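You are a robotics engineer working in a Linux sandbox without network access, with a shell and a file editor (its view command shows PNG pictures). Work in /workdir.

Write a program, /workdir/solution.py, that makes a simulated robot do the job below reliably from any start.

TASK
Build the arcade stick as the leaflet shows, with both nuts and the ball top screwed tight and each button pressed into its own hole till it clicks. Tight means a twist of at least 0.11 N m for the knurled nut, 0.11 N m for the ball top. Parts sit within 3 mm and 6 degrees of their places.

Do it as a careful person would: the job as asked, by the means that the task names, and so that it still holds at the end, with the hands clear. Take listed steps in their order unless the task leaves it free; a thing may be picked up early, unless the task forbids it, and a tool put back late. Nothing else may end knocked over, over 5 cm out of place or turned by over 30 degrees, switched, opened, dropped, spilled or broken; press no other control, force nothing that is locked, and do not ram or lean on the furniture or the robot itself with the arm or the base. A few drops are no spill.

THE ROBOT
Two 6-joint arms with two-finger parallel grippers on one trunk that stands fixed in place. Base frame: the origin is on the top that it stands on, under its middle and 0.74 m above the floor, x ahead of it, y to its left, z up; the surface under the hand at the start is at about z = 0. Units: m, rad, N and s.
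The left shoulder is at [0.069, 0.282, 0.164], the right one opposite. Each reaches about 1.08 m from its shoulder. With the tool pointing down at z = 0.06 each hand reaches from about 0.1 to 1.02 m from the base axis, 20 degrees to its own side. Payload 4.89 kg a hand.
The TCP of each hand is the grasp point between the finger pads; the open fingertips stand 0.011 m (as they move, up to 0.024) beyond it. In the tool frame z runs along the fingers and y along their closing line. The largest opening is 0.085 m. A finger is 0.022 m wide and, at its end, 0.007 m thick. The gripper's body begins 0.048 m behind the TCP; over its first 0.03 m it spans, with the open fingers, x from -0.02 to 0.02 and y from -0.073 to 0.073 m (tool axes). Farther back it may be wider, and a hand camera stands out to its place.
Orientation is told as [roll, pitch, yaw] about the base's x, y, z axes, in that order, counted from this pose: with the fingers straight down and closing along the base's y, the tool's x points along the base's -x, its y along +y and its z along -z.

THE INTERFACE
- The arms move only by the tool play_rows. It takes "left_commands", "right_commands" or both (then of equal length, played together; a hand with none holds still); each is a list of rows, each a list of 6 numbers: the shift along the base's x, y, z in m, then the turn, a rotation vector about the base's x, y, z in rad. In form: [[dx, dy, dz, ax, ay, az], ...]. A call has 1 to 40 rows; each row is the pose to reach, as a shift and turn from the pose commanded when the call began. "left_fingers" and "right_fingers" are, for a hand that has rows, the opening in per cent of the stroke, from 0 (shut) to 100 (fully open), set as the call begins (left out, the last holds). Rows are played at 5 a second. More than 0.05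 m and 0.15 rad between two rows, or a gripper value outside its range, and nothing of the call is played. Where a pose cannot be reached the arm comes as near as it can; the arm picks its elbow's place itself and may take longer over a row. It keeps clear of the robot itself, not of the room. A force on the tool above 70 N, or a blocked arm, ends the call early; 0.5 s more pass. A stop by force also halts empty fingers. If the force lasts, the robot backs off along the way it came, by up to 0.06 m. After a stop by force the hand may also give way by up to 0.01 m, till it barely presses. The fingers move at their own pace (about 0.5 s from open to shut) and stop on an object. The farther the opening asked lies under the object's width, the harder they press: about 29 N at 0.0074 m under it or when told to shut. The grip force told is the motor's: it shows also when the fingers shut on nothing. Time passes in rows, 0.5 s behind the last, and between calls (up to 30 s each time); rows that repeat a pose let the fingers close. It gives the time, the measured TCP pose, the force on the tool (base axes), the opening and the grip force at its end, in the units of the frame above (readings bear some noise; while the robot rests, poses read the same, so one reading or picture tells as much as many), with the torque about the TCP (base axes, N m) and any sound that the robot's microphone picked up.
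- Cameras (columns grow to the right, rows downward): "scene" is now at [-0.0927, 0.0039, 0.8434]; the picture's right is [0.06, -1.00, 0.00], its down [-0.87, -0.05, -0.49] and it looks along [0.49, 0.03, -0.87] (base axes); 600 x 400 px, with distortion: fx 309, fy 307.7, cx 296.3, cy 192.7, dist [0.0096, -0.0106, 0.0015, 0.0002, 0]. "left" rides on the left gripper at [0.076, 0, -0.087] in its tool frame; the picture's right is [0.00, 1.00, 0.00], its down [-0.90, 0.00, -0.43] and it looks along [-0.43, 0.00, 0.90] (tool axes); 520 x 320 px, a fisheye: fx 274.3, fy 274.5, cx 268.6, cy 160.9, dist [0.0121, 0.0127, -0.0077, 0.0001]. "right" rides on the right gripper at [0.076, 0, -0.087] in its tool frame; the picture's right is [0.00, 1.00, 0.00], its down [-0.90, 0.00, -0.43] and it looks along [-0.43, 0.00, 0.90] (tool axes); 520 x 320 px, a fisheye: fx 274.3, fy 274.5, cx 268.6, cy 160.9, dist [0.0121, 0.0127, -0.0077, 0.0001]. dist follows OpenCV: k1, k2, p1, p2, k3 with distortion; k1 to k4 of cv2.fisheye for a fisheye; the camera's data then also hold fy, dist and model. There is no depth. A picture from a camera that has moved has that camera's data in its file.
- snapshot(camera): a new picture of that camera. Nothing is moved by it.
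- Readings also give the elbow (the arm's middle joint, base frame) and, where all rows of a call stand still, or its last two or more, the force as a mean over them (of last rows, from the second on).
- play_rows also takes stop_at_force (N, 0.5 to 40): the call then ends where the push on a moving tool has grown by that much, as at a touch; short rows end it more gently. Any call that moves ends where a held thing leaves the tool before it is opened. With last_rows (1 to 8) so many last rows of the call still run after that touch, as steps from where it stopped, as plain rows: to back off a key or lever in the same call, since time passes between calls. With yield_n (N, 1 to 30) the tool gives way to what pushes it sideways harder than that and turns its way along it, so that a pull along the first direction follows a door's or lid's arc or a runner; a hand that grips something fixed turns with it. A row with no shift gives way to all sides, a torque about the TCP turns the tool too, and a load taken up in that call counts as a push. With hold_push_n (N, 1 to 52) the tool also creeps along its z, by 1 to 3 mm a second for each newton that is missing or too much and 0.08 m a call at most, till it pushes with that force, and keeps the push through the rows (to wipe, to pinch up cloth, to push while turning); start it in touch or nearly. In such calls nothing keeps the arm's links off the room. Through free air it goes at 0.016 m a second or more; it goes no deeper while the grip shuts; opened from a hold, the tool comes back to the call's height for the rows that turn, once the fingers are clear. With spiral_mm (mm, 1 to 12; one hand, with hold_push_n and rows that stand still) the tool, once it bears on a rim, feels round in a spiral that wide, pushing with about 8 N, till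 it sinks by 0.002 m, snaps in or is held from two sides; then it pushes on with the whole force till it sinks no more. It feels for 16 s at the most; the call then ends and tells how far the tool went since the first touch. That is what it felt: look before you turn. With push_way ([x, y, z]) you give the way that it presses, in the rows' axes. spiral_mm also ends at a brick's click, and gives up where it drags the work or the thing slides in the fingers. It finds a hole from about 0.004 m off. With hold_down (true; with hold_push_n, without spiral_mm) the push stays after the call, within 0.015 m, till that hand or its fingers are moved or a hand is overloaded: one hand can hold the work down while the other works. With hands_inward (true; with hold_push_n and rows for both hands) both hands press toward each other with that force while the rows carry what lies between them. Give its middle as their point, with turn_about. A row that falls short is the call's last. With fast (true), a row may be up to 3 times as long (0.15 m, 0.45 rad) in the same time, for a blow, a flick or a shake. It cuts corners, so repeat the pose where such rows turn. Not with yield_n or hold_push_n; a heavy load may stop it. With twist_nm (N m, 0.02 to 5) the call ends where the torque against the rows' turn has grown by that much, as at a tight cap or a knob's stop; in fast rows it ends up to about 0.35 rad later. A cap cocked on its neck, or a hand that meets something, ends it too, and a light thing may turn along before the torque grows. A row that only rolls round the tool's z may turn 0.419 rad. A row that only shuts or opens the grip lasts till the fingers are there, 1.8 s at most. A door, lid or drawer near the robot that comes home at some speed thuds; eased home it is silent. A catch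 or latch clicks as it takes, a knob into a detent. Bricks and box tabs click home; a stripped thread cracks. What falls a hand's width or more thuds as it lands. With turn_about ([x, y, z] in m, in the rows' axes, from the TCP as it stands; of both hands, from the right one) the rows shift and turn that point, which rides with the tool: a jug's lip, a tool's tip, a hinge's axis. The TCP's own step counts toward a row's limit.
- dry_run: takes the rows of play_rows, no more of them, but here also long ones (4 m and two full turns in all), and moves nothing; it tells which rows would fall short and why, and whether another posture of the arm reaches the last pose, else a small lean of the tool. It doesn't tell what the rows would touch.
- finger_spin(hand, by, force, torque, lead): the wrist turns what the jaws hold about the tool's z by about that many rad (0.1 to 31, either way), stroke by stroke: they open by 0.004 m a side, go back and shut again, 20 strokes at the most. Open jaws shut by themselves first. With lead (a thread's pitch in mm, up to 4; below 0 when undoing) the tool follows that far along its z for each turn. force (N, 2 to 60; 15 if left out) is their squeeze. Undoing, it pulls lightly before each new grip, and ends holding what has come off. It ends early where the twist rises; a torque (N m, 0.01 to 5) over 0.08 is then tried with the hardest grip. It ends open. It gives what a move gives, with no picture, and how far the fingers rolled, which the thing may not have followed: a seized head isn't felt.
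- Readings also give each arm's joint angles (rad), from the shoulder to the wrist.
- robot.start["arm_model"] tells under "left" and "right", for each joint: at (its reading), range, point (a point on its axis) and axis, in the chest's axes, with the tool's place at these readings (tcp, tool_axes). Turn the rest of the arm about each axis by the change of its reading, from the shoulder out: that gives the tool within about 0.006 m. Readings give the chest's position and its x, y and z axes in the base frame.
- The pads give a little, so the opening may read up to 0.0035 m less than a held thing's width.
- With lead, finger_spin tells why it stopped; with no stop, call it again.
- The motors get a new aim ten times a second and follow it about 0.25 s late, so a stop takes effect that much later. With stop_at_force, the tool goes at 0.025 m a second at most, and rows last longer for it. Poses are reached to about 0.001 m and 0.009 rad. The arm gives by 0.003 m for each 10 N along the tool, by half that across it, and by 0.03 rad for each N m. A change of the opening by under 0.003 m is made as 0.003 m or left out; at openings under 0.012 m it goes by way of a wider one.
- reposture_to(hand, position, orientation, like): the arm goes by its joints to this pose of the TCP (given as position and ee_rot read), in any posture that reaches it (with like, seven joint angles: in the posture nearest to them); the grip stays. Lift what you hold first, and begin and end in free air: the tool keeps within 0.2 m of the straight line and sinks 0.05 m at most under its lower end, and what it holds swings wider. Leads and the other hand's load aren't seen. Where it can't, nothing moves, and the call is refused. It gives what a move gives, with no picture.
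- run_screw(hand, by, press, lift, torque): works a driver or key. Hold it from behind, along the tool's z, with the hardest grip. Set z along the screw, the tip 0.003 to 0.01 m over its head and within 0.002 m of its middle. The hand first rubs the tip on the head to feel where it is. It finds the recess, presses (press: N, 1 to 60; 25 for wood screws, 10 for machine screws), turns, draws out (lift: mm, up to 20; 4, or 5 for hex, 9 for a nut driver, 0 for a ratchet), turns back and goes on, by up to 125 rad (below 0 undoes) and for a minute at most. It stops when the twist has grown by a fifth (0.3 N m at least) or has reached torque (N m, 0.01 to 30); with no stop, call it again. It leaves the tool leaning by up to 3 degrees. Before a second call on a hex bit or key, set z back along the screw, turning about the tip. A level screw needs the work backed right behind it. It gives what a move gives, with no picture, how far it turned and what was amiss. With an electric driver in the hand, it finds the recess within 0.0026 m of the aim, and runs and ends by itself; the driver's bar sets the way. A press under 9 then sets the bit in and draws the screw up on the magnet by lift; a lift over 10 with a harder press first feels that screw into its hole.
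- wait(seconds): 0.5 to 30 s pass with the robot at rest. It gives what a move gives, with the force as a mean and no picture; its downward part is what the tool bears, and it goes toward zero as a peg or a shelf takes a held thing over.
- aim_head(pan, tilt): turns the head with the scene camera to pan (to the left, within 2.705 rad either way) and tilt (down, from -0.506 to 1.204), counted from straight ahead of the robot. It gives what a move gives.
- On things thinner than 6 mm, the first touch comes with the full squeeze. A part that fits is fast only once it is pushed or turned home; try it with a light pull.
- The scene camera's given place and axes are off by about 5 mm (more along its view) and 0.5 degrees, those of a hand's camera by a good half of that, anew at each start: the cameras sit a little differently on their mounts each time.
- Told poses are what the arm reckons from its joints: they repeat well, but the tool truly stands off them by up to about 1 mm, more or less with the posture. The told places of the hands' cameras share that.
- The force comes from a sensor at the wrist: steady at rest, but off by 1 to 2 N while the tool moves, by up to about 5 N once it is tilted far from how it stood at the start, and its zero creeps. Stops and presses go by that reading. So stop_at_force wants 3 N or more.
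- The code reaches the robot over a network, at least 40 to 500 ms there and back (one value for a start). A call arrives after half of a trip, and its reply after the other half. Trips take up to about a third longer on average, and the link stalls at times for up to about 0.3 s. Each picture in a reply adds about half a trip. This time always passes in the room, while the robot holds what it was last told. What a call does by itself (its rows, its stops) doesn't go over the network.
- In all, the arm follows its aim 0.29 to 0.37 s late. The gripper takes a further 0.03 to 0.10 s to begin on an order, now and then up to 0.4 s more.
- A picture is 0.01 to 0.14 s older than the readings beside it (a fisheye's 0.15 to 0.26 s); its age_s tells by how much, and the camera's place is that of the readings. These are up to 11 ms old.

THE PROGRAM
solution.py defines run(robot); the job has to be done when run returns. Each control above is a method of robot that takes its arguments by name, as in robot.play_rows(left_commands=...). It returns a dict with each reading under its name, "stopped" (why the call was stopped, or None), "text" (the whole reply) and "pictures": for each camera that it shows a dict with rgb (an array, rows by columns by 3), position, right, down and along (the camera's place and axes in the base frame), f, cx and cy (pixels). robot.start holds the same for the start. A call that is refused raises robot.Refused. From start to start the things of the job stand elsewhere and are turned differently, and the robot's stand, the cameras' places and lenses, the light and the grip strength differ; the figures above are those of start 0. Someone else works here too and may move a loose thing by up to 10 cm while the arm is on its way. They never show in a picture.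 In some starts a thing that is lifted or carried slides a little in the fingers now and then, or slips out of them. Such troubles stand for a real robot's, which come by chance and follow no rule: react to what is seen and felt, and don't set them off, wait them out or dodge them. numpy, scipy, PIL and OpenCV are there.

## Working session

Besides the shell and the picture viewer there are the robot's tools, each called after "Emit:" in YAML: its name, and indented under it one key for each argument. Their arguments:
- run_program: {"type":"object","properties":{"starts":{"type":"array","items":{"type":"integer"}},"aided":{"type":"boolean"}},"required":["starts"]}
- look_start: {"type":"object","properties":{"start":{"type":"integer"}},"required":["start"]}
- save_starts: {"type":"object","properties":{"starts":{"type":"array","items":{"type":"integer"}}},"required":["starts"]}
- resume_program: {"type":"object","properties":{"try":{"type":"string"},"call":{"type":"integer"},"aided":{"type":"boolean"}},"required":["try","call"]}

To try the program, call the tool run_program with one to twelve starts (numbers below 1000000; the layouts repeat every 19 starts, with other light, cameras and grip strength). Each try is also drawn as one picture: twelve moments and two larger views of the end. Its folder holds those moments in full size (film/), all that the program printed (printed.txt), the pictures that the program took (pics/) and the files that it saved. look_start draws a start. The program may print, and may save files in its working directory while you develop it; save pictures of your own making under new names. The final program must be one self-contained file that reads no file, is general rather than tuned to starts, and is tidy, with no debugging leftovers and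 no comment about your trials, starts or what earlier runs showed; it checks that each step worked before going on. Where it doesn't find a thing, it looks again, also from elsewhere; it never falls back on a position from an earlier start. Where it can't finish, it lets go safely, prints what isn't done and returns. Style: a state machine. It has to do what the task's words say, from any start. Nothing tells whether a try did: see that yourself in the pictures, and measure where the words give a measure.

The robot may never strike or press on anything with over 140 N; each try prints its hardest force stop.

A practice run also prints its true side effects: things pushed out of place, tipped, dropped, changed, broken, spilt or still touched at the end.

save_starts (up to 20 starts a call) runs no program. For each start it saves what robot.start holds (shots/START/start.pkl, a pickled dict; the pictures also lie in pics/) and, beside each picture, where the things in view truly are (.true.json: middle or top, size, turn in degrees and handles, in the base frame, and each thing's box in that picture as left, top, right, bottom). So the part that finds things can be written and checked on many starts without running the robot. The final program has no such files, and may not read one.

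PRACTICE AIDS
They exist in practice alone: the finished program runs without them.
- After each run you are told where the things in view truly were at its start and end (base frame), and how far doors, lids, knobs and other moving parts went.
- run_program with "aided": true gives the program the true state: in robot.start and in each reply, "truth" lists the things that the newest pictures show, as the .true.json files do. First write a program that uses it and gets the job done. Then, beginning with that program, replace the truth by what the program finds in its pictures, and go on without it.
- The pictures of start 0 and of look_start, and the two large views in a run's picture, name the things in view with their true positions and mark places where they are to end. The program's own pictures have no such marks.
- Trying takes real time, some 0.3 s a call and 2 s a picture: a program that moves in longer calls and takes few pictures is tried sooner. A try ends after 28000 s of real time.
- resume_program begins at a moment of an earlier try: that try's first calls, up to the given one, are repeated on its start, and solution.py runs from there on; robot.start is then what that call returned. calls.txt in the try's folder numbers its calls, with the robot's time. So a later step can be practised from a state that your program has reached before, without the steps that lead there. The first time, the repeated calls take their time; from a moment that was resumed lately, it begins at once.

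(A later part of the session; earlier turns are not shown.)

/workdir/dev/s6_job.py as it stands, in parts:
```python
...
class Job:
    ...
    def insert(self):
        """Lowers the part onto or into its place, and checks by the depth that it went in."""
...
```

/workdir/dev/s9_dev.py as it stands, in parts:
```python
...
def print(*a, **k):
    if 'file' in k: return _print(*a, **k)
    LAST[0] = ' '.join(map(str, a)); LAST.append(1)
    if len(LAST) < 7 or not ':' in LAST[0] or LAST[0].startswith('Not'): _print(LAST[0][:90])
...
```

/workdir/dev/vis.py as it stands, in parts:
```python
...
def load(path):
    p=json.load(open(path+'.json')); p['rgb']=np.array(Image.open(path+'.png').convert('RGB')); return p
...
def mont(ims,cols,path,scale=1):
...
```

```bash
cd /workdir; cat dev/lg.sh; tail -60 runs/024_start0/log.txt | cut -c1-190; cat runs/025_start0/printed.txt | head -30
```

```text
#!/bin/sh
cut -c1-${4:-190} /workdir/runs/$1/log.txt | sed -n "${2:-1},${3:-999}p"
916 t1446 p170 c1 set_down at [295.8 234.1  19.8] tilt 63
926 t1457 p173 c4 find start button [296.5 234.8  18.2] ax [  0   0 100] s0.87
932 t1471 p173 c1 pick w 27.2 tilt 0 held [ -0.3   0.  -28.3]
935 t1475 p174 c0 carry w 27.2 dx 0.4 start button [  0.1  -0.  -28.3] ax [  0   0 100] s0.71
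940 t1482 p174 c0 insert z 88.2
    row 8 (left hand): touch z 86.3 w 0.0 F [0.  0.6 1.3]
    heard: snap z 84.7 w 0.0 F [-1.9  4.  22.2]
950 t1496 p174 c0 press 
953 t1499 p175 c0 verify judge
965 t1512 p178 c3 find orange button [ 390.5 -310.    18.2] ax [  0   0 100] s0.83
971 t1525 p178 c1 pick w 32.8 tilt 0 held [ -0.1   0.  -27.1]
974 t1528 p179 c0 carry w 32.8 dx -0.2 orange button [ -0.4   0.  -27.1] ax [  0   0 100] s0.63
979 t1535 p179 c0 insert z 87.1
    row 8 (right hand): touch z 86.4 w 0.0 F [ 0.3 -0.5  1.5]
    heard: snap z 85.1 w 0.0 F [-5.5 -3.6 30.7]
990 t1549 p179 c0 press 
993 t1553 p180 c0 verify judge
1003 t1563 p183 c2 find blue button [ 286.2 -183.6   18.2] ax [  0   0 100] s0.79
1009 t1576 p183 c1 pick w 32.8 tilt 0 held [  0.3   0.  -27.3]
1012 t1578 p184 c0 carry w 32.8 dx -0.4 blue button [ -0.1   0.  -27.3] ax [  0   0 100] s0.61
1015 t1583 p184 c0 insert z 86.3
    row 8 (right hand): touch z 86.5 w 0.0 F [ 0.4 -0.9  2. ]
    heard: snap z 85.1 w 0.0 F [-3.8 -2.9 24.8]
1027 t1599 p184 c0 press 
1030 t1602 p185 c0 verify judge
1040 t1612 p188 c2 find white button [ 241.6 -301.    18.2] ax [  0   0 100] s0.84
1046 t1624 p188 c1 pick w 32.8 tilt 17 held [  2.    0.  -27.3]
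    row 11 (right hand): touch z 44.9 w 32.8 F [ 0.8 -1.4  1.8]
1053 t1638 p189 c1 set_down at [ 408.4 -262.6   18.2] tilt 17
1063 t1647 p192 c2 find white button [ 408.4 -262.8   18.2] ax [  0   0 100] s0.77
1069 t1660 p192 c1 pick w 32.8 tilt 0 held [  0.2  -0.  -27. ]
1074 t1666 p192 c0 carry TROUBLE  TEST DROP at [332.  -21.4 113. ]
1077 t1670 p193 c0 verify judge
1077 t1670 p193 c0 judge reach_button
1081 t1676 p193 c0 press TROUBLE  the right arm stopped short (None)
1082 t1679 p193 c0 recover TROUBLE  the right arm stopped short
1085 t1682 p194 c0 verify judge
1085 t1682 p194 c0 judge reach_button
1089 t1688 p194 c0 press TROUBLE  the right arm stopped short (None)
1090 t1691 p194 c0 recover TROUBLE  the right arm stopped short
1093 t1694 p195 c0 verify judge
1093 t1694 p195 c0 judge reach_button
1097 t1701 p195 c0 press TROUBLE  the right arm stopped short (None)
1098 t1703 p195 c0 recover TROUBLE  the right arm stopped short
1101 t1706 p196 c0 verify judge
1101 t1706 p196 c0 judge reach_button
1105 t1713 p196 c0 press TROUBLE  the right arm stopped short (None)
1106 t1716 p196 c0 recover TROUBLE  the right arm stopped short
1111 t1722 p197 c0 verify judge
1111 t1722 p197 c0 judge reach_button
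1115 t1729 p197 c0 press TROUBLE  the right arm stopped short (None)
1116 t1732 p197 c0 recover TROUBLE  the right arm stopped short
1119 t1735 p198 c0 verify judge
1119 t1735 p198 c0 judge reach_button
1123 t1741 p198 c0 press TROUBLE  the right arm stopped short (None)
1124 t1744 p198 c0 recover TROUBLE  the right arm stopped short
1127 t1746 p199 c0 verify judge
1127 t1746 p199 c0 judge reach_button
1131 t1753 p199 c0 press TROUBLE  the right arm stopped short (None)
1134 t1759 p199 c0 finish 
time: 1676.2
left_position: [0.4113, 0.2898, 0.2398]
left_ee_rot: [-0.002, -0.003, -0.007]
left_contact_force: [0.1, 0.4, 0.5]
left_mean force: [0.08, 0.18, 0.62]
left_ft_torque: [-0.01, 0.01, 0.02]
left_width: 0.0851
left_grip_force: 0.0
left_joint angles: [-0.012, -0.319, 0.0, 2.11, 1.794, 1.569, -0.017]
left_elbow: [-0.0729, 0.411, 0.568]
right_position: [0.3313, -0.0214, 0.1042]
right_ee_rot: [0.007, -0.003, 0.522]
right_contact_force: [-4.6, -1.1, 19.5]
right_mean force: [-4.57, -1.07, 18.9]
right_ft_torque: [0.09, 0.01, -0.04]
right_width: 0.0
right_grip_force: 22.5
right_joint angles: [0.688, 0.122, 0.0, 2.108, 2.236, 1.564, 0.166]
right_elbow: [0.0959, -0.3821, 0.5859]
right joints allow a turn about the tool's z of: [2.793, -3.142]
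chest position: [-0.0001, 0.0, 0.1641]
chest axes: [[1.0, 0.0, 0.0002], [0.0, 1.0, 0.0], [-0.0002, 0.0, 1.0]]
head pan, tilt: [0.058, 1.063]
['time: 1678.9', 'right_position: [0.3319, -0.0185, 0.1033]', 'right_ee_rot: [0.007, -0.014, 0.527]', 'right_contact_force: [-7.4, 0.6, 42.5]', 'right_mean force: [-7.86, -1.14, 42.37]', 'right_ft_torque: [0.08, 0.04, 0.05]', 'right_width: 0.0', 'right_grip_force: 22.8', 'right_joint angles: [0.693, 0.126, 0.0, 2.11, 2.251, 1.567, 0.166]', 'right_elbow: [0.0971, -0.38, 0.5859]', "right joints allow a turn about the tool's z of: [2.793, -3.142]"]
```

```bash
cd /workdir; ls runs/024_start15 runs/024_start15/film; grep -n "TROUBLE\|set_down" runs/024_start15/log.txt | cut -c1-170
```

```text
runs/024_start15:
calls.txt
data.pkl
film
film.png
log.txt
pics
printed.txt
solution.py

runs/024_start15/film:
00_0s.png
01_75s.png
02_126s.png
03_260s.png
04_400s.png
05_681s.png
06_842s.png
07_1154s.png
08_1421s.png
09_1946s.png
10_2273s.png
11_2544s.png
6:76 t113 p21 c0 pick TROUBLE  the fingers closed to 0.0 mm on the lever unit
18:145 t212 p34 c0 carry TROUBLE  TEST DROP at [310.8  74.   96. ]
20:160 t236 p38 c0 missing TROUBLE  the knurled nut is not in its place
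24:187 t286 p43 c2 set_down at [312.4 165.9  11. ] tilt 17
34:251 t379 p56 c0 carry TROUBLE  TEST DROP at [401.2  12.4 150. ]
36:266 t404 p60 c0 missing TROUBLE  the knurled nut is not in its place
41:311 t482 p69 c4 set_down at [323.5 167.   12.7] tilt 64
49:352 t547 p77 c0 pick TROUBLE  the fingers closed to 0.0 mm on the shaft cover
55:396 t613 p87 c2 set_down at [458.6 173.4  20. ] tilt 17
58:417 t643 p90 c0 carry TROUBLE  TEST DROP at [361.2  13.1 159.3]
60:432 t667 p94 c0 missing TROUBLE  the shaft cover is not in its place
64:469 t730 p103 c0 pick TROUBLE  something is in the left hand's way
67:488 t766 p106 c0 pick TROUBLE  what was taken for the shaft cover is stuck
70:515 t814 p113 c0 pick TROUBLE  something is in the left hand's way
73:529 t840 p116 c0 pick TROUBLE  something is in the left hand's way
76:543 t864 p119 c0 pick TROUBLE  something is in the left hand's way
80:567 t913 p123 c3 set_down at [331.2 195.2  22. ] tilt 64
96:672 t1098 p141 c1 set_down at [293.9 182.1  24.6] tilt 63
101:709 t1160 p149 c1 set_down at [450.5 179.6  21.7] tilt 0
106:746 t1220 p157 c1 set_down at [450.5 180.   21.8] tilt 0
110:779 t1275 p163 c2 set_down at [424.1 164.   25.1] tilt 42
115:816 t1337 p171 c1 set_down at [295.7 152.   21.3] tilt 0
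120:846 t1380 p176 c0 carry TROUBLE  TEST DROP at [384.8 -29.  243.4]
122:861 t1405 p180 c0 missing TROUBLE  the ball top is not in its place
128:919 t1505 p192 c1 set_down at [ 400.1 -309.6   21.9] tilt 0
132:952 t1563 p198 c2 set_down at [ 436.1 -325.4   26.9] tilt 42
137:984 t1616 p204 c1 set_down at [ 435.2 -326.2   21.9] tilt 16
148:1050 t1713 p215 c1 set_down at [ 400.5 -307.6   18.2] tilt 40
151:1071 t1741 p218 c0 carry TROUBLE  TEST DROP at [ 392.9 -212.2  106.7]
153:1086 t1766 p222 c0 missing TROUBLE  the red button is not in its place
157:1115 t1812 p227 c2 set_down at [ 432.1 -323.8   22.3] tilt 34
176:1210 t1942 p240 c0 carry TROUBLE  TEST DROP at [ 481.7 -316.7   97.8]
179:1236 t1989 p245 c2 set_down at [ 407.8 -340.5   22.7] tilt 53
183:1259 t2026 p249 c1 set_down at [ 356.8 -237.3   19.5] tilt 64
194:1320 t2108 p257 c0 carry TROUBLE  TEST DROP at [429.  -47.8 114.2]
197:1330 t2121 p258 c0 press TROUBLE  the start button is not in its hole
201:1361 t2167 p265 c0 pick TROUBLE  something is in the right hand's way
205:1385 t2208 p269 c2 set_down at [ 446.3 -293.9   17.8] tilt 0
209:1408 t2249 p273 c2 set_down at [ 442.4 -300.1   19. ] tilt 64
237:1544 t2430 p292 c1 set_down at [ 396.4 -293.8   18.3] tilt 17
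240:1565 t2457 p295 c0 carry TROUBLE  TEST DROP at [ 368.5 -184.3  104.4]
242:1580 t2482 p299 c0 missing TROUBLE  the white button is not in its place
```

View /workdir/runs/024_start15/film.png

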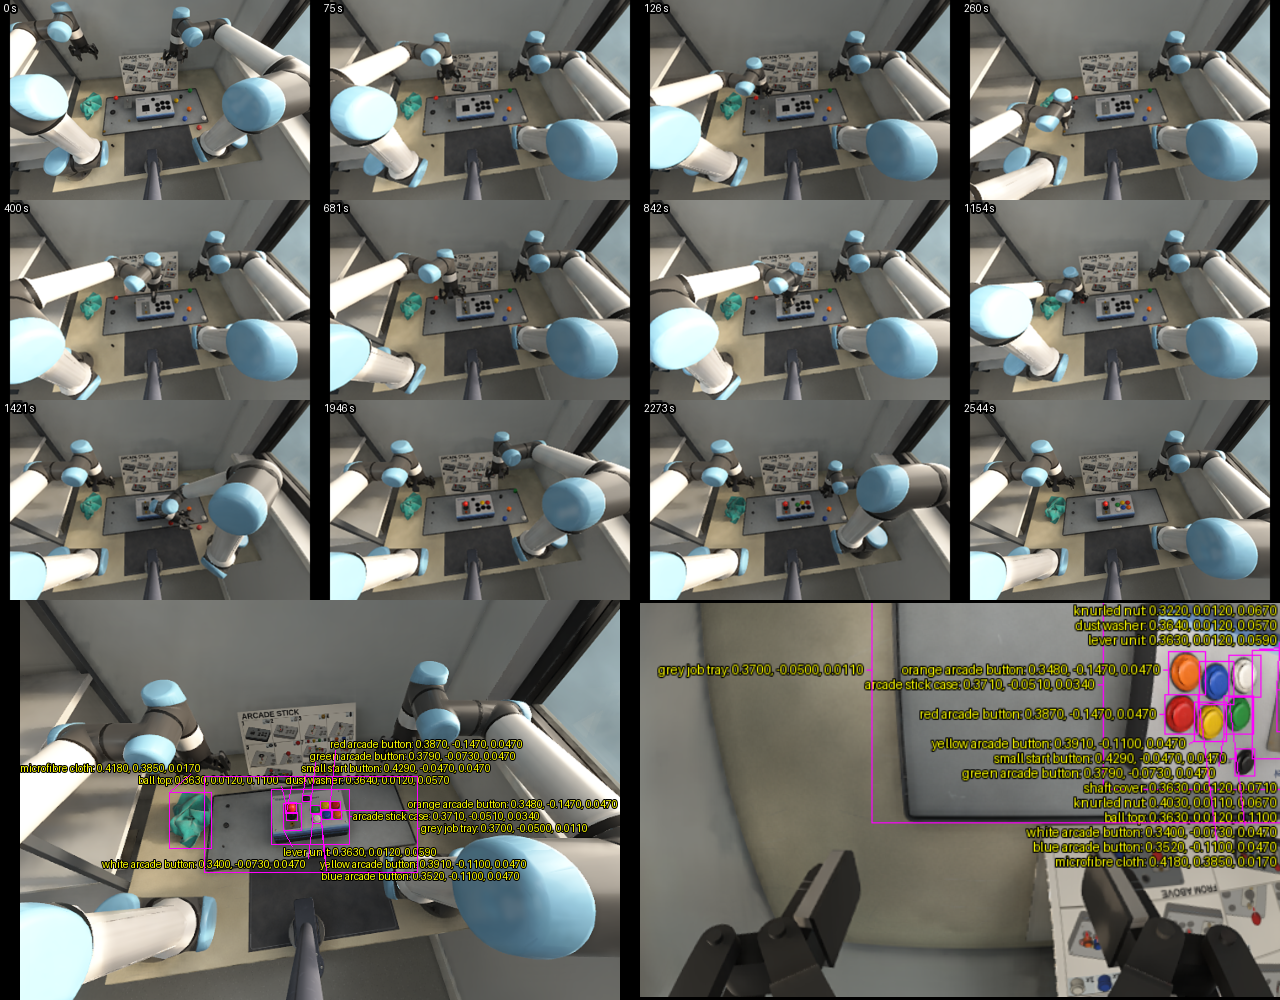

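```bash
cd /workdir; cat dev/pv.py; python3 dev/pv.py /tmp/a.png 3 024_start0:192 024_start0:193 024_start0:198
```

```text
import sys,pickle; sys.path.insert(0,'/workdir/dev')
from vis import *
# pv.py out cols run:idx ...
ims=[]; cache={}
for a in sys.argv[3:]:
    r,i=a.split(':')
    if r not in cache: cache={r:pickle.load(open(f'/workdir/runs/{r}/data.pkl','rb'))}
    im=np.array(cache[r][int(i)-1]['pic']['rgb']).astype(np.uint8).copy(); cv2.putText(im,a,(4,14),0,0.5,(255,255,0),1); ims.append(im)
mont(ims,int(sys.argv[2]),sys.argv[1])
```

```bash
cd /workdir; cat > /tmp/c.py <<'E'
import sys; sys.path.insert(0,'/workdir/dev')
from vis import *
import glob
ims=[]
for f in sorted(glob.glob('/workdir/runs/024_start15/film/*.png')):
    im=cv2.imread(f)[:,:,::-1]; h,w=im.shape[:2]
    c=cv2.resize(im[int(h*.35):int(h*.75),int(w*.15):int(w*.45)],None,fx=1.6,fy=1.6).copy(); cv2.putText(c,f.split('/')[-1],(4,14),0,.5,(255,255,0)); ims.append(c)
mont(ims,4,'/tmp/b.png')
E
python3 /tmp/c.py; sed -n 40,118p runs/024_start15/log.txt | cut -c1-150 | grep -v "row "
```

```text
311 t482 p69 c4 set_down at [323.5 167.   12.7] tilt 64
321 t496 p72 c9 find knurled nut [326.2 167.8  11.4] ax [  0   0 100] s0.77
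327 t511 p72 c1 pick w 16.0 tilt 0 held [ -0.1  -0.  -21.3]
330 t513 p73 c0 carry w 16.0 dx 0.2 knurled nut [  0.2  -0.  -21.3] ax [  0   0 100] s0.54
333 t518 p73 c0 insert z 87.7
338 t523 p74 c0 verify judge knurled nut [401.3  12.8  66.5] ax [  0   0 100] s0.88 off [0.1 0.1 4.8] turned 37
348 t536 p77 c7 find shaft cover [519.3  38.3  11.3] ax [ -1 100   0] s0.58
352 t547 p77 c0 pick TROUBLE  the fingers closed to 0.0 mm on the shaft cover
363 p80 refuted shaft cover [519.3  38.3  11.3] ax [ -1 100   0] s0.58
373 p83 refuted shaft cover [112.2 241.6   6.1] ax [-99  12   0] s0.51
383 t584 p86 c6 find shaft cover [146.4 237.1  15.2] ax [  0   0 100] s0.69
389 t598 p86 c1 pick w 12.8 tilt 17 held [  1.8   0.  -26.4]
396 t613 p87 c2 set_down at [458.6 173.4  20. ] tilt 17
406 t624 p90 c6 find shaft cover [458.  173.3  20.4] ax [  0   0 100] s0.92
412 t637 p90 c1 pick w 13.1 tilt 0 held [  0.7  -0.  -27.1]
417 t643 p90 c0 carry TROUBLE  TEST DROP at [361.2  13.1 159.3]
432 t667 p94 c1 verify missing
432 t667 p94 c0 missing TROUBLE  the shaft cover is not in its place
454 p100 refuted shaft cover [ 378.2 -140.    68.2] ax [  0   0 100] s0.46
466 t720 p103 c8 find shaft cover [350.3  21.2  61.6] ax [91 42  0] s0.86
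469 t730 p103 c0 pick TROUBLE  something is in the left hand's way
482 t749 p106 c8 find shaft cover [350.1  21.9  61.6] ax [-91 -42   0] s0.81
488 t766 p106 c0 pick TROUBLE  what was taken for the shaft cover is stuck
512 t804 p113 c8 find shaft cover [350.5  23.3  61.7] ax [96 26 -7] s0.68
515 t814 p113 c0 pick TROUBLE  something is in the left hand's way
526 t830 p116 c8 find shaft cover [349.4  22.9  61.6] ax [95 31  0] s0.81
529 t840 p116 c0 pick TROUBLE  something is in the left hand's way
540 t854 p119 c8 find shaft cover [349.9  22.2  61.6] ax [95 31  0] s0.92
543 t864 p119 c0 pick TROUBLE  something is in the left hand's way
554 t881 p122 c9 find shaft cover [350.   22.2  61.6] ax [-95 -31   0] s0.92
560 t896 p122 c0 pick w 12.5 tilt 17 held [  9.2   0.  -26.7]
567 t913 p123 c3 set_down at [331.2 195.2  22. ] tilt 64
577 t925 p126 c7 find shaft cover [333.4 196.6  20.4] ax [  0   0 100] s0.91
583 t940 p126 c1 pick w 13.1 tilt 0 held [ -0.2  -0.  -26.5]
586 t942 p127 c0 carry w 13.1 dx 0.0 shaft cover [ -0.2  -0.  -26.5] ax [  0   0 100] s0.63
591 t953 p127 c0 insert z 97.4
596 t959 p128 c0 verify judge shaft cover [362.4  12.3  71.2] ax [  0   0 100] s0.83 off [-0.3  0.   0.5] turned 0
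606 t970 p131 c4 find dust washer [379.7 250.5  18. ] ax [  0   0 100] s0.93
612 t983 p131 c0 pick w 36.5 tilt 0 held [ -0.3  -0.  -18.9]
615 t986 p132 c0 carry w 36.5 dx 0.3 dust washer [ -0.   -0.  -18.9] ax [  0   0 100] s0.85
    the left: [-0.0017, -0.0003, 0.0001] z 78.1 w 36.5 F [ 2.1 -0.8  2.7]
621 t1013 p132 c0 insert z 78.1
633 t1029 p133 c0 verify judge dust washer [361.2  12.1  54.2] ax [  0   0 100] s0.50 off [-1.4 -0.  -2.3] turned 0
643 t1040 p136 c3 find ball top [499.4 233.8  21.9] ax [  5  81 -58] s0.86
649 t1053 p136 c0 pick w 34.7 tilt 0 held [ -0.3  -0.  -15.5]
664 t1080 p140 c0 inspect True ball top [ -0.3  -0.  -15.5] ax [-86  22 -47] s0.86
672 t1098 p141 c1 set_down at [293.9 182.1  24.6] tilt 63
682 t1108 p144 c3 find ball top [295.2 182.9  21.8] ax [-79 -22  57] s0.93
688 t1121 p144 c0 pick w 33.9 tilt 0 held [ -0.   -0.  -15.3]
702 t1145 p148 c0 inspect False ball top [ -0.   -0.  -15.3] ax [  0   0 100] s0.93
709 t1160 p149 c1 set_down at [450.5 179.6  21.7] tilt 0
719 t1170 p152 c3 find ball top [450.5 179.6  21.8] ax [  0   0 100] s0.94
725 t1182 p152 c0 pick w 34.7 tilt 0 held [ -0.7   0.  -13.5]
739 t1206 p156 c0 inspect False ball top [ -0.7   0.  -13.5] ax [  0   0 100] s0.94
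746 t1220 p157 c1 set_down at [450.5 180.   21.8] tilt 0
756 t1230 p160 c3 find ball top [451.  180.   21.9] ax [  0   0 100] s0.88
762 t1243 p160 c0 pick w 35.2 tilt 0 held [ -0.    0.  -14.2]
771 t1257 p162 c0 inspect True ball top [ -0.    0.  -14.2] ax [72 26 64] s0.88
779 t1275 p163 c2 set_down at [424.1 164.   25.1] tilt 42
789 t1285 p166 c3 find ball top [420.9 163.3  21.3] ax [  0   0 100] s0.97
795 t1297 p166 c1 pick w 34.7 tilt 0 held [  0.1   0.  -13.6]
809 t1322 p170 c0 inspect False ball top [  0.1   0.  -13.6] ax [  0   0 100] s0.97
816 t1337 p171 c1 set_down at [295.7 152.   21.3] tilt 0
826 t1347 p174 c3 find ball top [296.2 151.7  21.2] ax [  0   0 100] s0.89
832 t1359 p174 c0 pick w 34.7 tilt 0 held [  0.2   0.  -12.9]
841 t1374 p176 c0 inspect True ball top [  0.2   0.  -12.9] ax [  0  -3 100] s0.89
```

View /tmp/a.png

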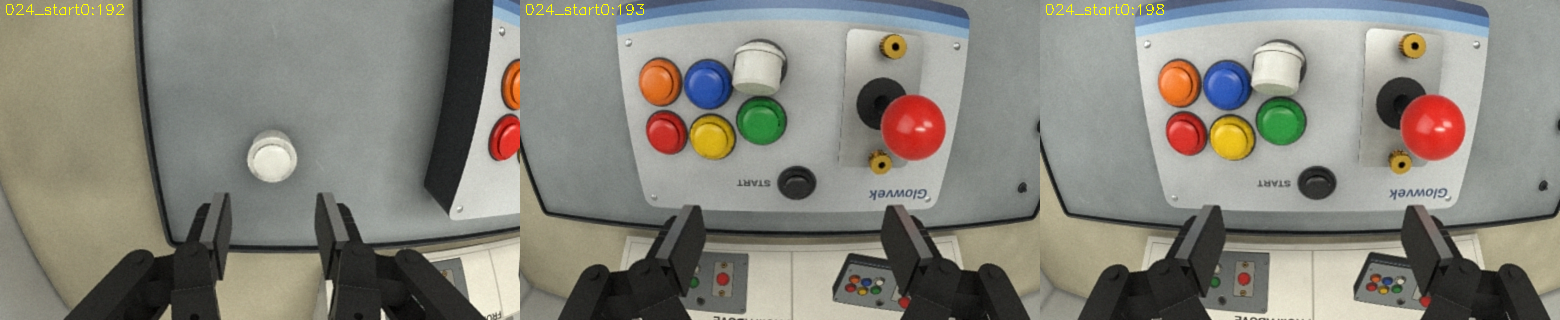

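View /tmp/b.png

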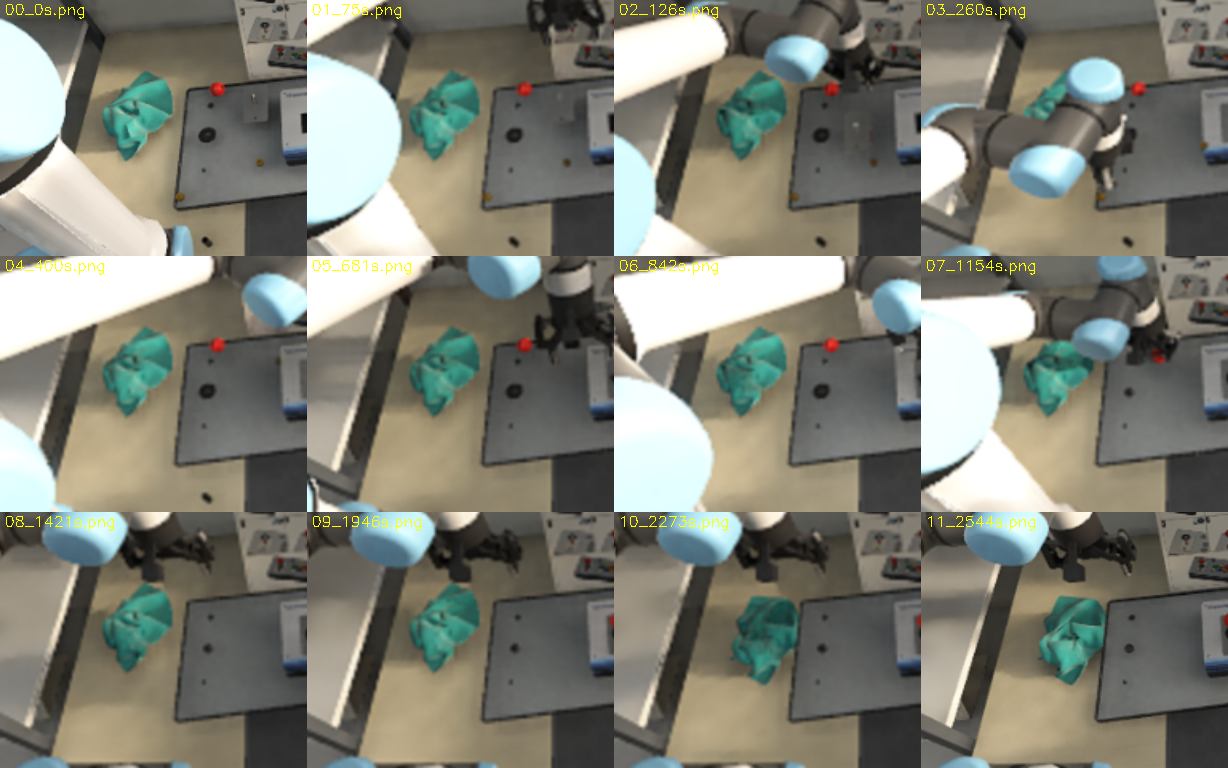

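```bash
cd /workdir; python3 - <<'E'
import json,glob
for f in glob.glob('shots/15/pics/*scene*.true.json')+glob.glob('shots/15/*scene*.true.json'):
    d=json.load(open(f)); d=d if isinstance(d,list) else d.get('things',d)
    for t in d:
        if any(k in t['name'] for k in ('cloth','ball','tray','washer')): print(t)
E
```

```text
{'name': 'dust washer', 'centre': [0.38, 0.25, 0.018], 'size': [0.037, 0.037, 0.002], 'yaw': -90.0, 'tilt': 0, 'foot_top_z': [0.017, 0.019], 'box': [200, 219, 211, 229]}
{'name': 'ball top', 'centre': [0.5, 0.233, 0.022], 'size': [0.035, 0.035, 0.032], 'yaw': -27.0, 'tilt': 120, 'foot_top_z': [-0.008, 0.051], 'box': [207, 191, 217, 201]}
{'name': 'microfibre cloth', 'centre': [0.453, 0.422, 0.019], 'corners': [[0.343, 0.423, 0.01], [0.483, 0.342, 0.001], [0.596, 0.422, 0.001], [0.443, 0.489, 0.001]], 'top_z': 0.054, 'own_corners': [[0.443, 0.489, 0.001], [0.343, 0.423, 0.01], [0.379, 0.401, 0.049], [0.596, 0.422, 0.001]], 'lies_open': 0.28, 'box': [140, 184, 184, 240]}
```

```bash
cd /workdir; sed -n 176,215p runs/024_start15/log.txt | cut -c1-150 | grep -v "row "; sed -n '1210,1425p' runs/024_start15/calls.txt | grep -n left | cut -c1-150 | head -30; sed -n 1300,1303p runs/024_start15/calls.txt | cut -c1-200
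```

```text
1210 t1942 p240 c0 carry TROUBLE  TEST DROP at [ 481.7 -316.7   97.8]
1223 t1955 p244 c4 find green button [ 485.7 -393.3   19.7] ax [ -5 -23 -97] s0.54
1229 t1972 p244 c1 pick w 33.3 tilt 17 held [  0.1  -0.  -12.8]
1236 t1989 p245 c2 set_down at [ 407.8 -340.5   22.7] tilt 53
1246 t1999 p248 c3 find green button [ 412.7 -342.1   20.6] ax [-96  23  16] s0.52
1252 t2011 p248 c0 pick w 33.3 tilt 17 held [  7.7  -0.  -23. ]
1259 t2026 p249 c1 set_down at [ 356.8 -237.3   19.5] tilt 64
1269 t2037 p252 c4 find green button [ 357.1 -239.    18.2] ax [  0   0 100] s0.65
1275 t2050 p252 c1 pick w 33.3 tilt 0 held [ -0.3   0.  -27.5]
1278 t2052 p253 c0 carry w 33.3 dx -0.7 green button [ -1.   -0.  -27.5] ax [  0   0 100] s0.32
1283 t2061 p253 c0 insert z 86.9
    heard: snap z 84.9 w 0.0 F [-3.3 -2.  28.7]
1296 t2077 p253 c0 press 
1299 t2080 p254 c0 verify judge
1309 t2089 p257 c3 find start button [ 448.3 -266.4   18.2] ax [  0   0 100] s0.82
1315 t2102 p257 c1 pick w 27.2 tilt 0 held [ -0.2   0.  -28.2]
1320 t2108 p257 c0 carry TROUBLE  TEST DROP at [429.  -47.8 114.2]
1323 t2111 p258 c0 verify judge
1323 t2111 p258 c0 judge reach_button
1330 t2121 p258 c0 press TROUBLE  the start button is not in its hole
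1343 p261 refuted start button [386.6 472.2  12.5] ax [91 38 14] s0.60
1358 t2159 p265 c5 find start button [ 479.7 -135.4   17.7] ax [-59  80  14] s0.46
1361 t2167 p265 c0 pick TROUBLE  something is in the right hand's way
1372 t2180 p268 c5 find start button [ 479.6 -135.4   17.7] ax [-57  81  14] s0.49
1378 t2194 p268 c0 pick w 28.8 tilt 0 held [ -7.4   0.  -20.3]
1385 t2208 p269 c2 set_down at [ 446.3 -293.9   17.8] tilt 0
1395 t2218 p272 c4 find start button [ 450.1 -294.6   17.7] ax [-2 99 14] s0.57
1401 t2233 p272 c0 pick w 26.9 tilt 17 held [  7.1   0.  -23.4]
1408 t2249 p273 c2 set_down at [ 442.4 -300.1   19. ] tilt 64
1419 t2262 p276 c3 find start button [ 441.  -301.1   18.2] ax [  0   0 100] s0.78
1425 t2275 p276 c1 pick w 27.2 tilt 0 held [ -0.3   0.  -28.2]
1428 t2278 p277 c0 carry w 27.2 dx -0.1 start button [ -0.4   0.  -28.2] ax [  0   0 100] s0.80
1431 t2283 p277 c0 insert z 87.7
    heard: snap z 85.1 w 0.0 F [-2.1 -1.3 19.3]
1300 2080.8 s dry_run
1301 2080.9 s dry_run
1302 2083.8 s play_rows
1303 2083.8 s snapshot
```

```bash
cd /workdir; python3 dev/pv.py /tmp/a.png 3 024_start15:259 024_start15:260 024_start15:261; python3 - <<'E'
import pickle,numpy as np
np.set_printoptions(precision=3,suppress=True)
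L=pickle.load(open('/workdir/runs/024_start15/data.pkl','rb'))
for i in (258,259,260): o=L[i]; print(o['hand'],o['pos'],o['att'][:,2],o['att'][:,0],o['w'],o['t'])
E
sed -n 1330,1346p runs/024_start15/calls.txt; cat dev/s1_core.py | sed -n 1,140p
```

```text
left [0.484 0.456 0.059] [ 0.586 -0.49   0.646] [ 0.495 -0.414 -0.764] 0.0376 2131.2
left [0.419 0.379 0.059] [ 0.586 -0.49   0.646] [ 0.495 -0.414 -0.764] 0.0376 2134.5
left [0.433 0.433 0.072] [ 0.586 -0.49   0.646] [ 0.495 -0.414 -0.764] 0.0376 2137.4
1330 2121.0 s play_rows
1331 2123.4 s play_rows
1332 2123.6 s dry_run
1333 2126.6 s play_rows
1334 2127.3 s dry_run
1335 2127.4 s dry_run
1336 2131.2 s play_rows
1337 2131.3 s snapshot
1338 2132.4 s dry_run
1339 2134.5 s play_rows
1340 2134.6 s snapshot
1341 2135.6 s dry_run
1342 2137.4 s play_rows
1343 2137.5 s snapshot
1344 2139.4 s dry_run
1345 2143.9 s play_rows
1346 2144.0 s snapshot
"""Builds the arcade stick: lever unit, nuts, shaft cover, dust washer, ball top, buttons."""
import functools
import itertools
import math
from collections import namedtuple

import cv2
import numpy as np
from scipy.optimize import least_squares
from scipy.spatial.transform import Rotation

MM = 1e-3
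UP = np.array([0.0, 0.0, 1.0])
HANDS = ("left", "right")
SIDE = {"left": 1.0, "right": -1.0}

# The gripper. A hand's attitude is its turn from "fingers down, closing along y".
CAMERA_AT = np.array([-0.0763, 0.0, 0.0867])
STROKE = 0.085


class Trouble(Exception):
    """A step did not work as planned."""


def turn(vector):
    return Rotation.from_rotvec(vector).as_matrix()


def turn_vector(matrix):
    return Rotation.from_matrix(matrix).as_rotvec()


def yawed(angle):
    return turn([0.0, 0.0, angle])


def wrap(angle, period=2 * math.pi):
    return (angle + period / 2) % period - period / 2


def unit(vector):
    return vector / np.maximum(np.linalg.norm(vector, axis=-1, keepdims=True), 1e-12)


def heading(angle):
    angle = np.asarray(angle, float)
    return np.stack([np.cos(angle), np.sin(angle), np.zeros_like(angle)], -1)


def at_height(point, z):
    return np.array([point[0], point[1], z])


def upright_axes(axis):
    """Axes whose third one is `axis`, by the shortest turn from the base's."""
    pivot = np.cross(UP, axis)
    return turn((unit(pivot) if pivot.any() else np.eye(3)[0]) * angle_between(UP, axis))


def angle_between(first, second):
    return np.arccos(np.clip((first * second).sum(-1), -1.0, 1.0))


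def leaning(yaw, tilt):
    """The attitude whose back leans toward the heading `yaw`, with the camera on its upper side."""
    return yawed(yaw) @ turn([0.0, tilt, 0.0])


def circle(radius, z, count=40):
    return radius * heading(np.arange(count) * 2 * math.pi / count) + z * UP


def tip_depth(opening):
    """How far the fingertips stand beyond the TCP at this opening."""
    return math.sqrt(0.057 ** 2 - (opening / 2 - 0.0055) ** 2) - 0.0325


def finger_points(opening, side):
    """Points on the faces of one finger and its links, from the TCP in the hand's axes."""
    levels = ((0, 11, 7), (6, 11, 13), (14, 11, 13), (24, 11, 13), (36, 11, 15), (42, 14, 36), (56, 19, 38))
    return np.array([(x * half * MM, side * (opening / 2 + y * thickness * MM), rise * MM - tip_depth(opening))
                     for rise, half, thickness in levels for x in (-1, -0.5, 0, 0.5, 1) for y in (0, 0.5, 1)])


@functools.lru_cache(maxsize=32)
def hand_points(opening):
    """Points on the fingers, the gripper's body, the wrist and the camera."""
    body = [(x, y, 0.048) for x in (-0.02, 0.02) for y in np.linspace(-0.073, 0.073, 9)]
    camera = [(x, y, z) for x, z in ((-0.052, 0.075), (-0.076, 0.075), (-0.100, 0.075), (-0.112, 0.11))
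              for y in (-0.024, 0, 0.024)]
    wrist = [circle(radius * MM, z * MM, 14) for radius, z in ((42, 80), (50, 105), (56, 130), (60, 155), (62, 180))]
    return np.vstack([finger_points(opening, 1), finger_points(opening, -1), body, camera, *wrist])


# ---------------------------------------------------------------- cameras

class View:
    """A picture with its camera; `mount` is the measured error of the camera's mounting."""

    def __init__(self, picture, mount=None):
        self.picture = picture
        self.rgb = np.asarray(picture["rgb"], np.float32)
        self.free = np.ones(self.rgb.shape[:2], np.float32)
        axes = np.stack([picture["right"], picture["down"], picture["along"]], 1)
        self.axes = Rotation.from_matrix(axes).as_matrix()
        self.eye = np.array(picture["position"], float)
        if mount is not None:
            self.eye = self.eye + self.axes @ mount[:3]
            self.axes = self.axes @ turn(mount[3:])
        self.focal = np.array([picture["f"], picture.get("fy", picture["f"])])
        self.centre = np.array([picture["cx"], picture["cy"]])
        self.dist = np.array(picture.get("dist", [0.0] * 5))
        self.fisheye = picture.get("model") == "fisheye"

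    def _bend(self, square):
        k = self.dist
        if self.fisheye:
            return 1 + square * (k[0] + square * (k[1] + square * (k[2] + square * k[3])))
        return 1 + square * (k[0] + square * (k[1] + square * k[4]))

    def pixels(self, points):
        local = (np.asarray(points, float) - self.eye) @ self.axes
        radius = np.maximum(np.hypot(local[..., 0], local[..., 1]), 1e-12)
        angle = np.minimum(np.arctan2(radius, local[..., 2]), 1.35 if self.fisheye else 1.05)
        reach = angle if self.fisheye else np.tan(angle)
        scale = reach * self._bend(reach * reach) / radius
        return local[..., :2] * scale[..., None] * self.focal + self.centre

    def rays(self, pixels):
        flat = (np.asarray(pixels, float) - self.centre) / self.focal
        bent = np.maximum(np.linalg.norm(flat, axis=-1), 1e-12)
        reach = bent
        for _ in range(6):
            reach = bent / self._bend(reach * reach)
        angle = reach if self.fisheye else np.arctan(reach)
        local = np.concatenate([flat * (np.sin(angle) / bent)[..., None], np.cos(angle)[..., None]], -1)
        return local @ self.axes.T

    def on_plane(self, pixels, z):
```

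View /tmp/a.png

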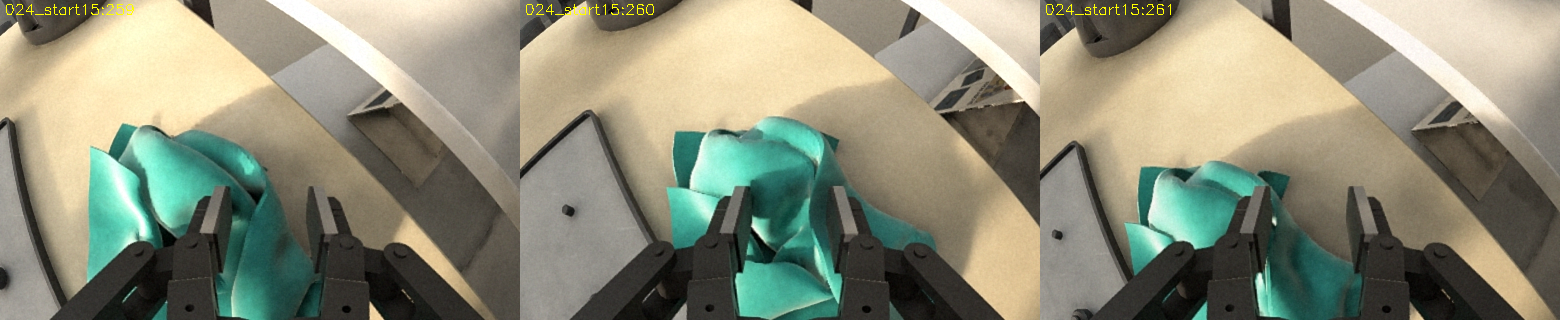

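```bash
cd /workdir; python3 - <<'E'
import json,glob,numpy as np
for L in range(19):
    T={}
    for f in glob.glob(f'shots/{L}/pics/*.true.json'):
        d=json.load(open(f)); d=d if isinstance(d,list) else d.get('things',d)
        for t in d: T[t['name']+str(np.round(t['centre'],2))]=t
    cl=[t for t in T.values() if 'cloth' in t['name']]
    others=sorted({t['name'] for t in T.values() if not any(k in t['name'] for k in ('button','nut','cloth','tray','case','lever','ball','washer','cover'))})
    if not cl: print(L,'no cloth',others); continue
    c=cl[0]; import cv2
    hull=cv2.convexHull(np.array(c['corners']+c['own_corners'],np.float32)[:,:2].copy())
    d=sorted((round(-cv2.pointPolygonTest(hull,tuple(t['centre'][:2]),True),3),t['name']) for t in T.values() if any(k in t['name'] for k in ('button','nut','lever','ball','washer','cover')))
    print(L,c['centre'],c['top_z'],d[:2],others)
E
```

```text
0 [0.453, 0.472, 0.019] 0.054 [(0.092, 'ball top'), (0.133, 'dust washer')] ['arcade stick leaflet']
1 [0.453, 0.522, 0.019] 0.054 [(0.073, 'ball top'), (0.131, 'dust washer')] ['arcade stick leaflet']
2 [0.403, 0.472, 0.019] 0.054 [(0.095, 'ball top'), (0.131, 'dust washer')] ['arcade stick leaflet']
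3 [0.453, 0.422, 0.019] 0.054 [(0.132, 'dust washer'), (0.138, 'knurled nut')] ['arcade stick leaflet']
4 [0.453, 0.372, 0.019] 0.054 [(0.02, 'ball top'), (0.132, 'dust washer')] ['arcade stick leaflet']
5 no cloth ['arcade stick leaflet']
6 no cloth ['arcade stick leaflet']
7 no cloth ['arcade stick leaflet']
8 [0.403, 0.422, 0.019] 0.054 [(0.068, 'ball top'), (0.125, 'knurled nut')] ['arcade stick leaflet']
9 no cloth ['arcade stick leaflet']
10 [0.453, 0.422, 0.019] 0.054 [(0.067, 'ball top'), (0.131, 'dust washer')] ['arcade stick leaflet']
11 [0.453, 0.472, 0.019] 0.054 [(0.05, 'ball top'), (0.131, 'dust washer')] ['arcade stick leaflet']
12 [0.453, 0.472, 0.019] 0.054 [(0.11, 'ball top'), (0.131, 'dust washer')] ['arcade stick leaflet']
13 [0.453, 0.422, 0.019] 0.054 [(0.013, 'ball top'), (0.137, 'dust washer')] ['arcade stick leaflet']
14 [0.453, 0.472, 0.019] 0.054 [(0.033, 'ball top'), (0.129, 'knurled nut')] ['arcade stick leaflet']
15 [0.453, 0.422, 0.019] 0.054 [(0.11, 'ball top'), (0.131, 'dust washer')] ['arcade stick leaflet']
16 [0.453, 0.422, 0.019] 0.054 [(0.098, 'knurled nut'), (0.115, 'ball top')] ['arcade stick leaflet']
17 no cloth ['arcade stick leaflet']
18 [0.403, 0.372, 0.019] 0.054 [(0.066, 'ball top'), (0.131, 'dust washer')] ['arcade stick leaflet']
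```

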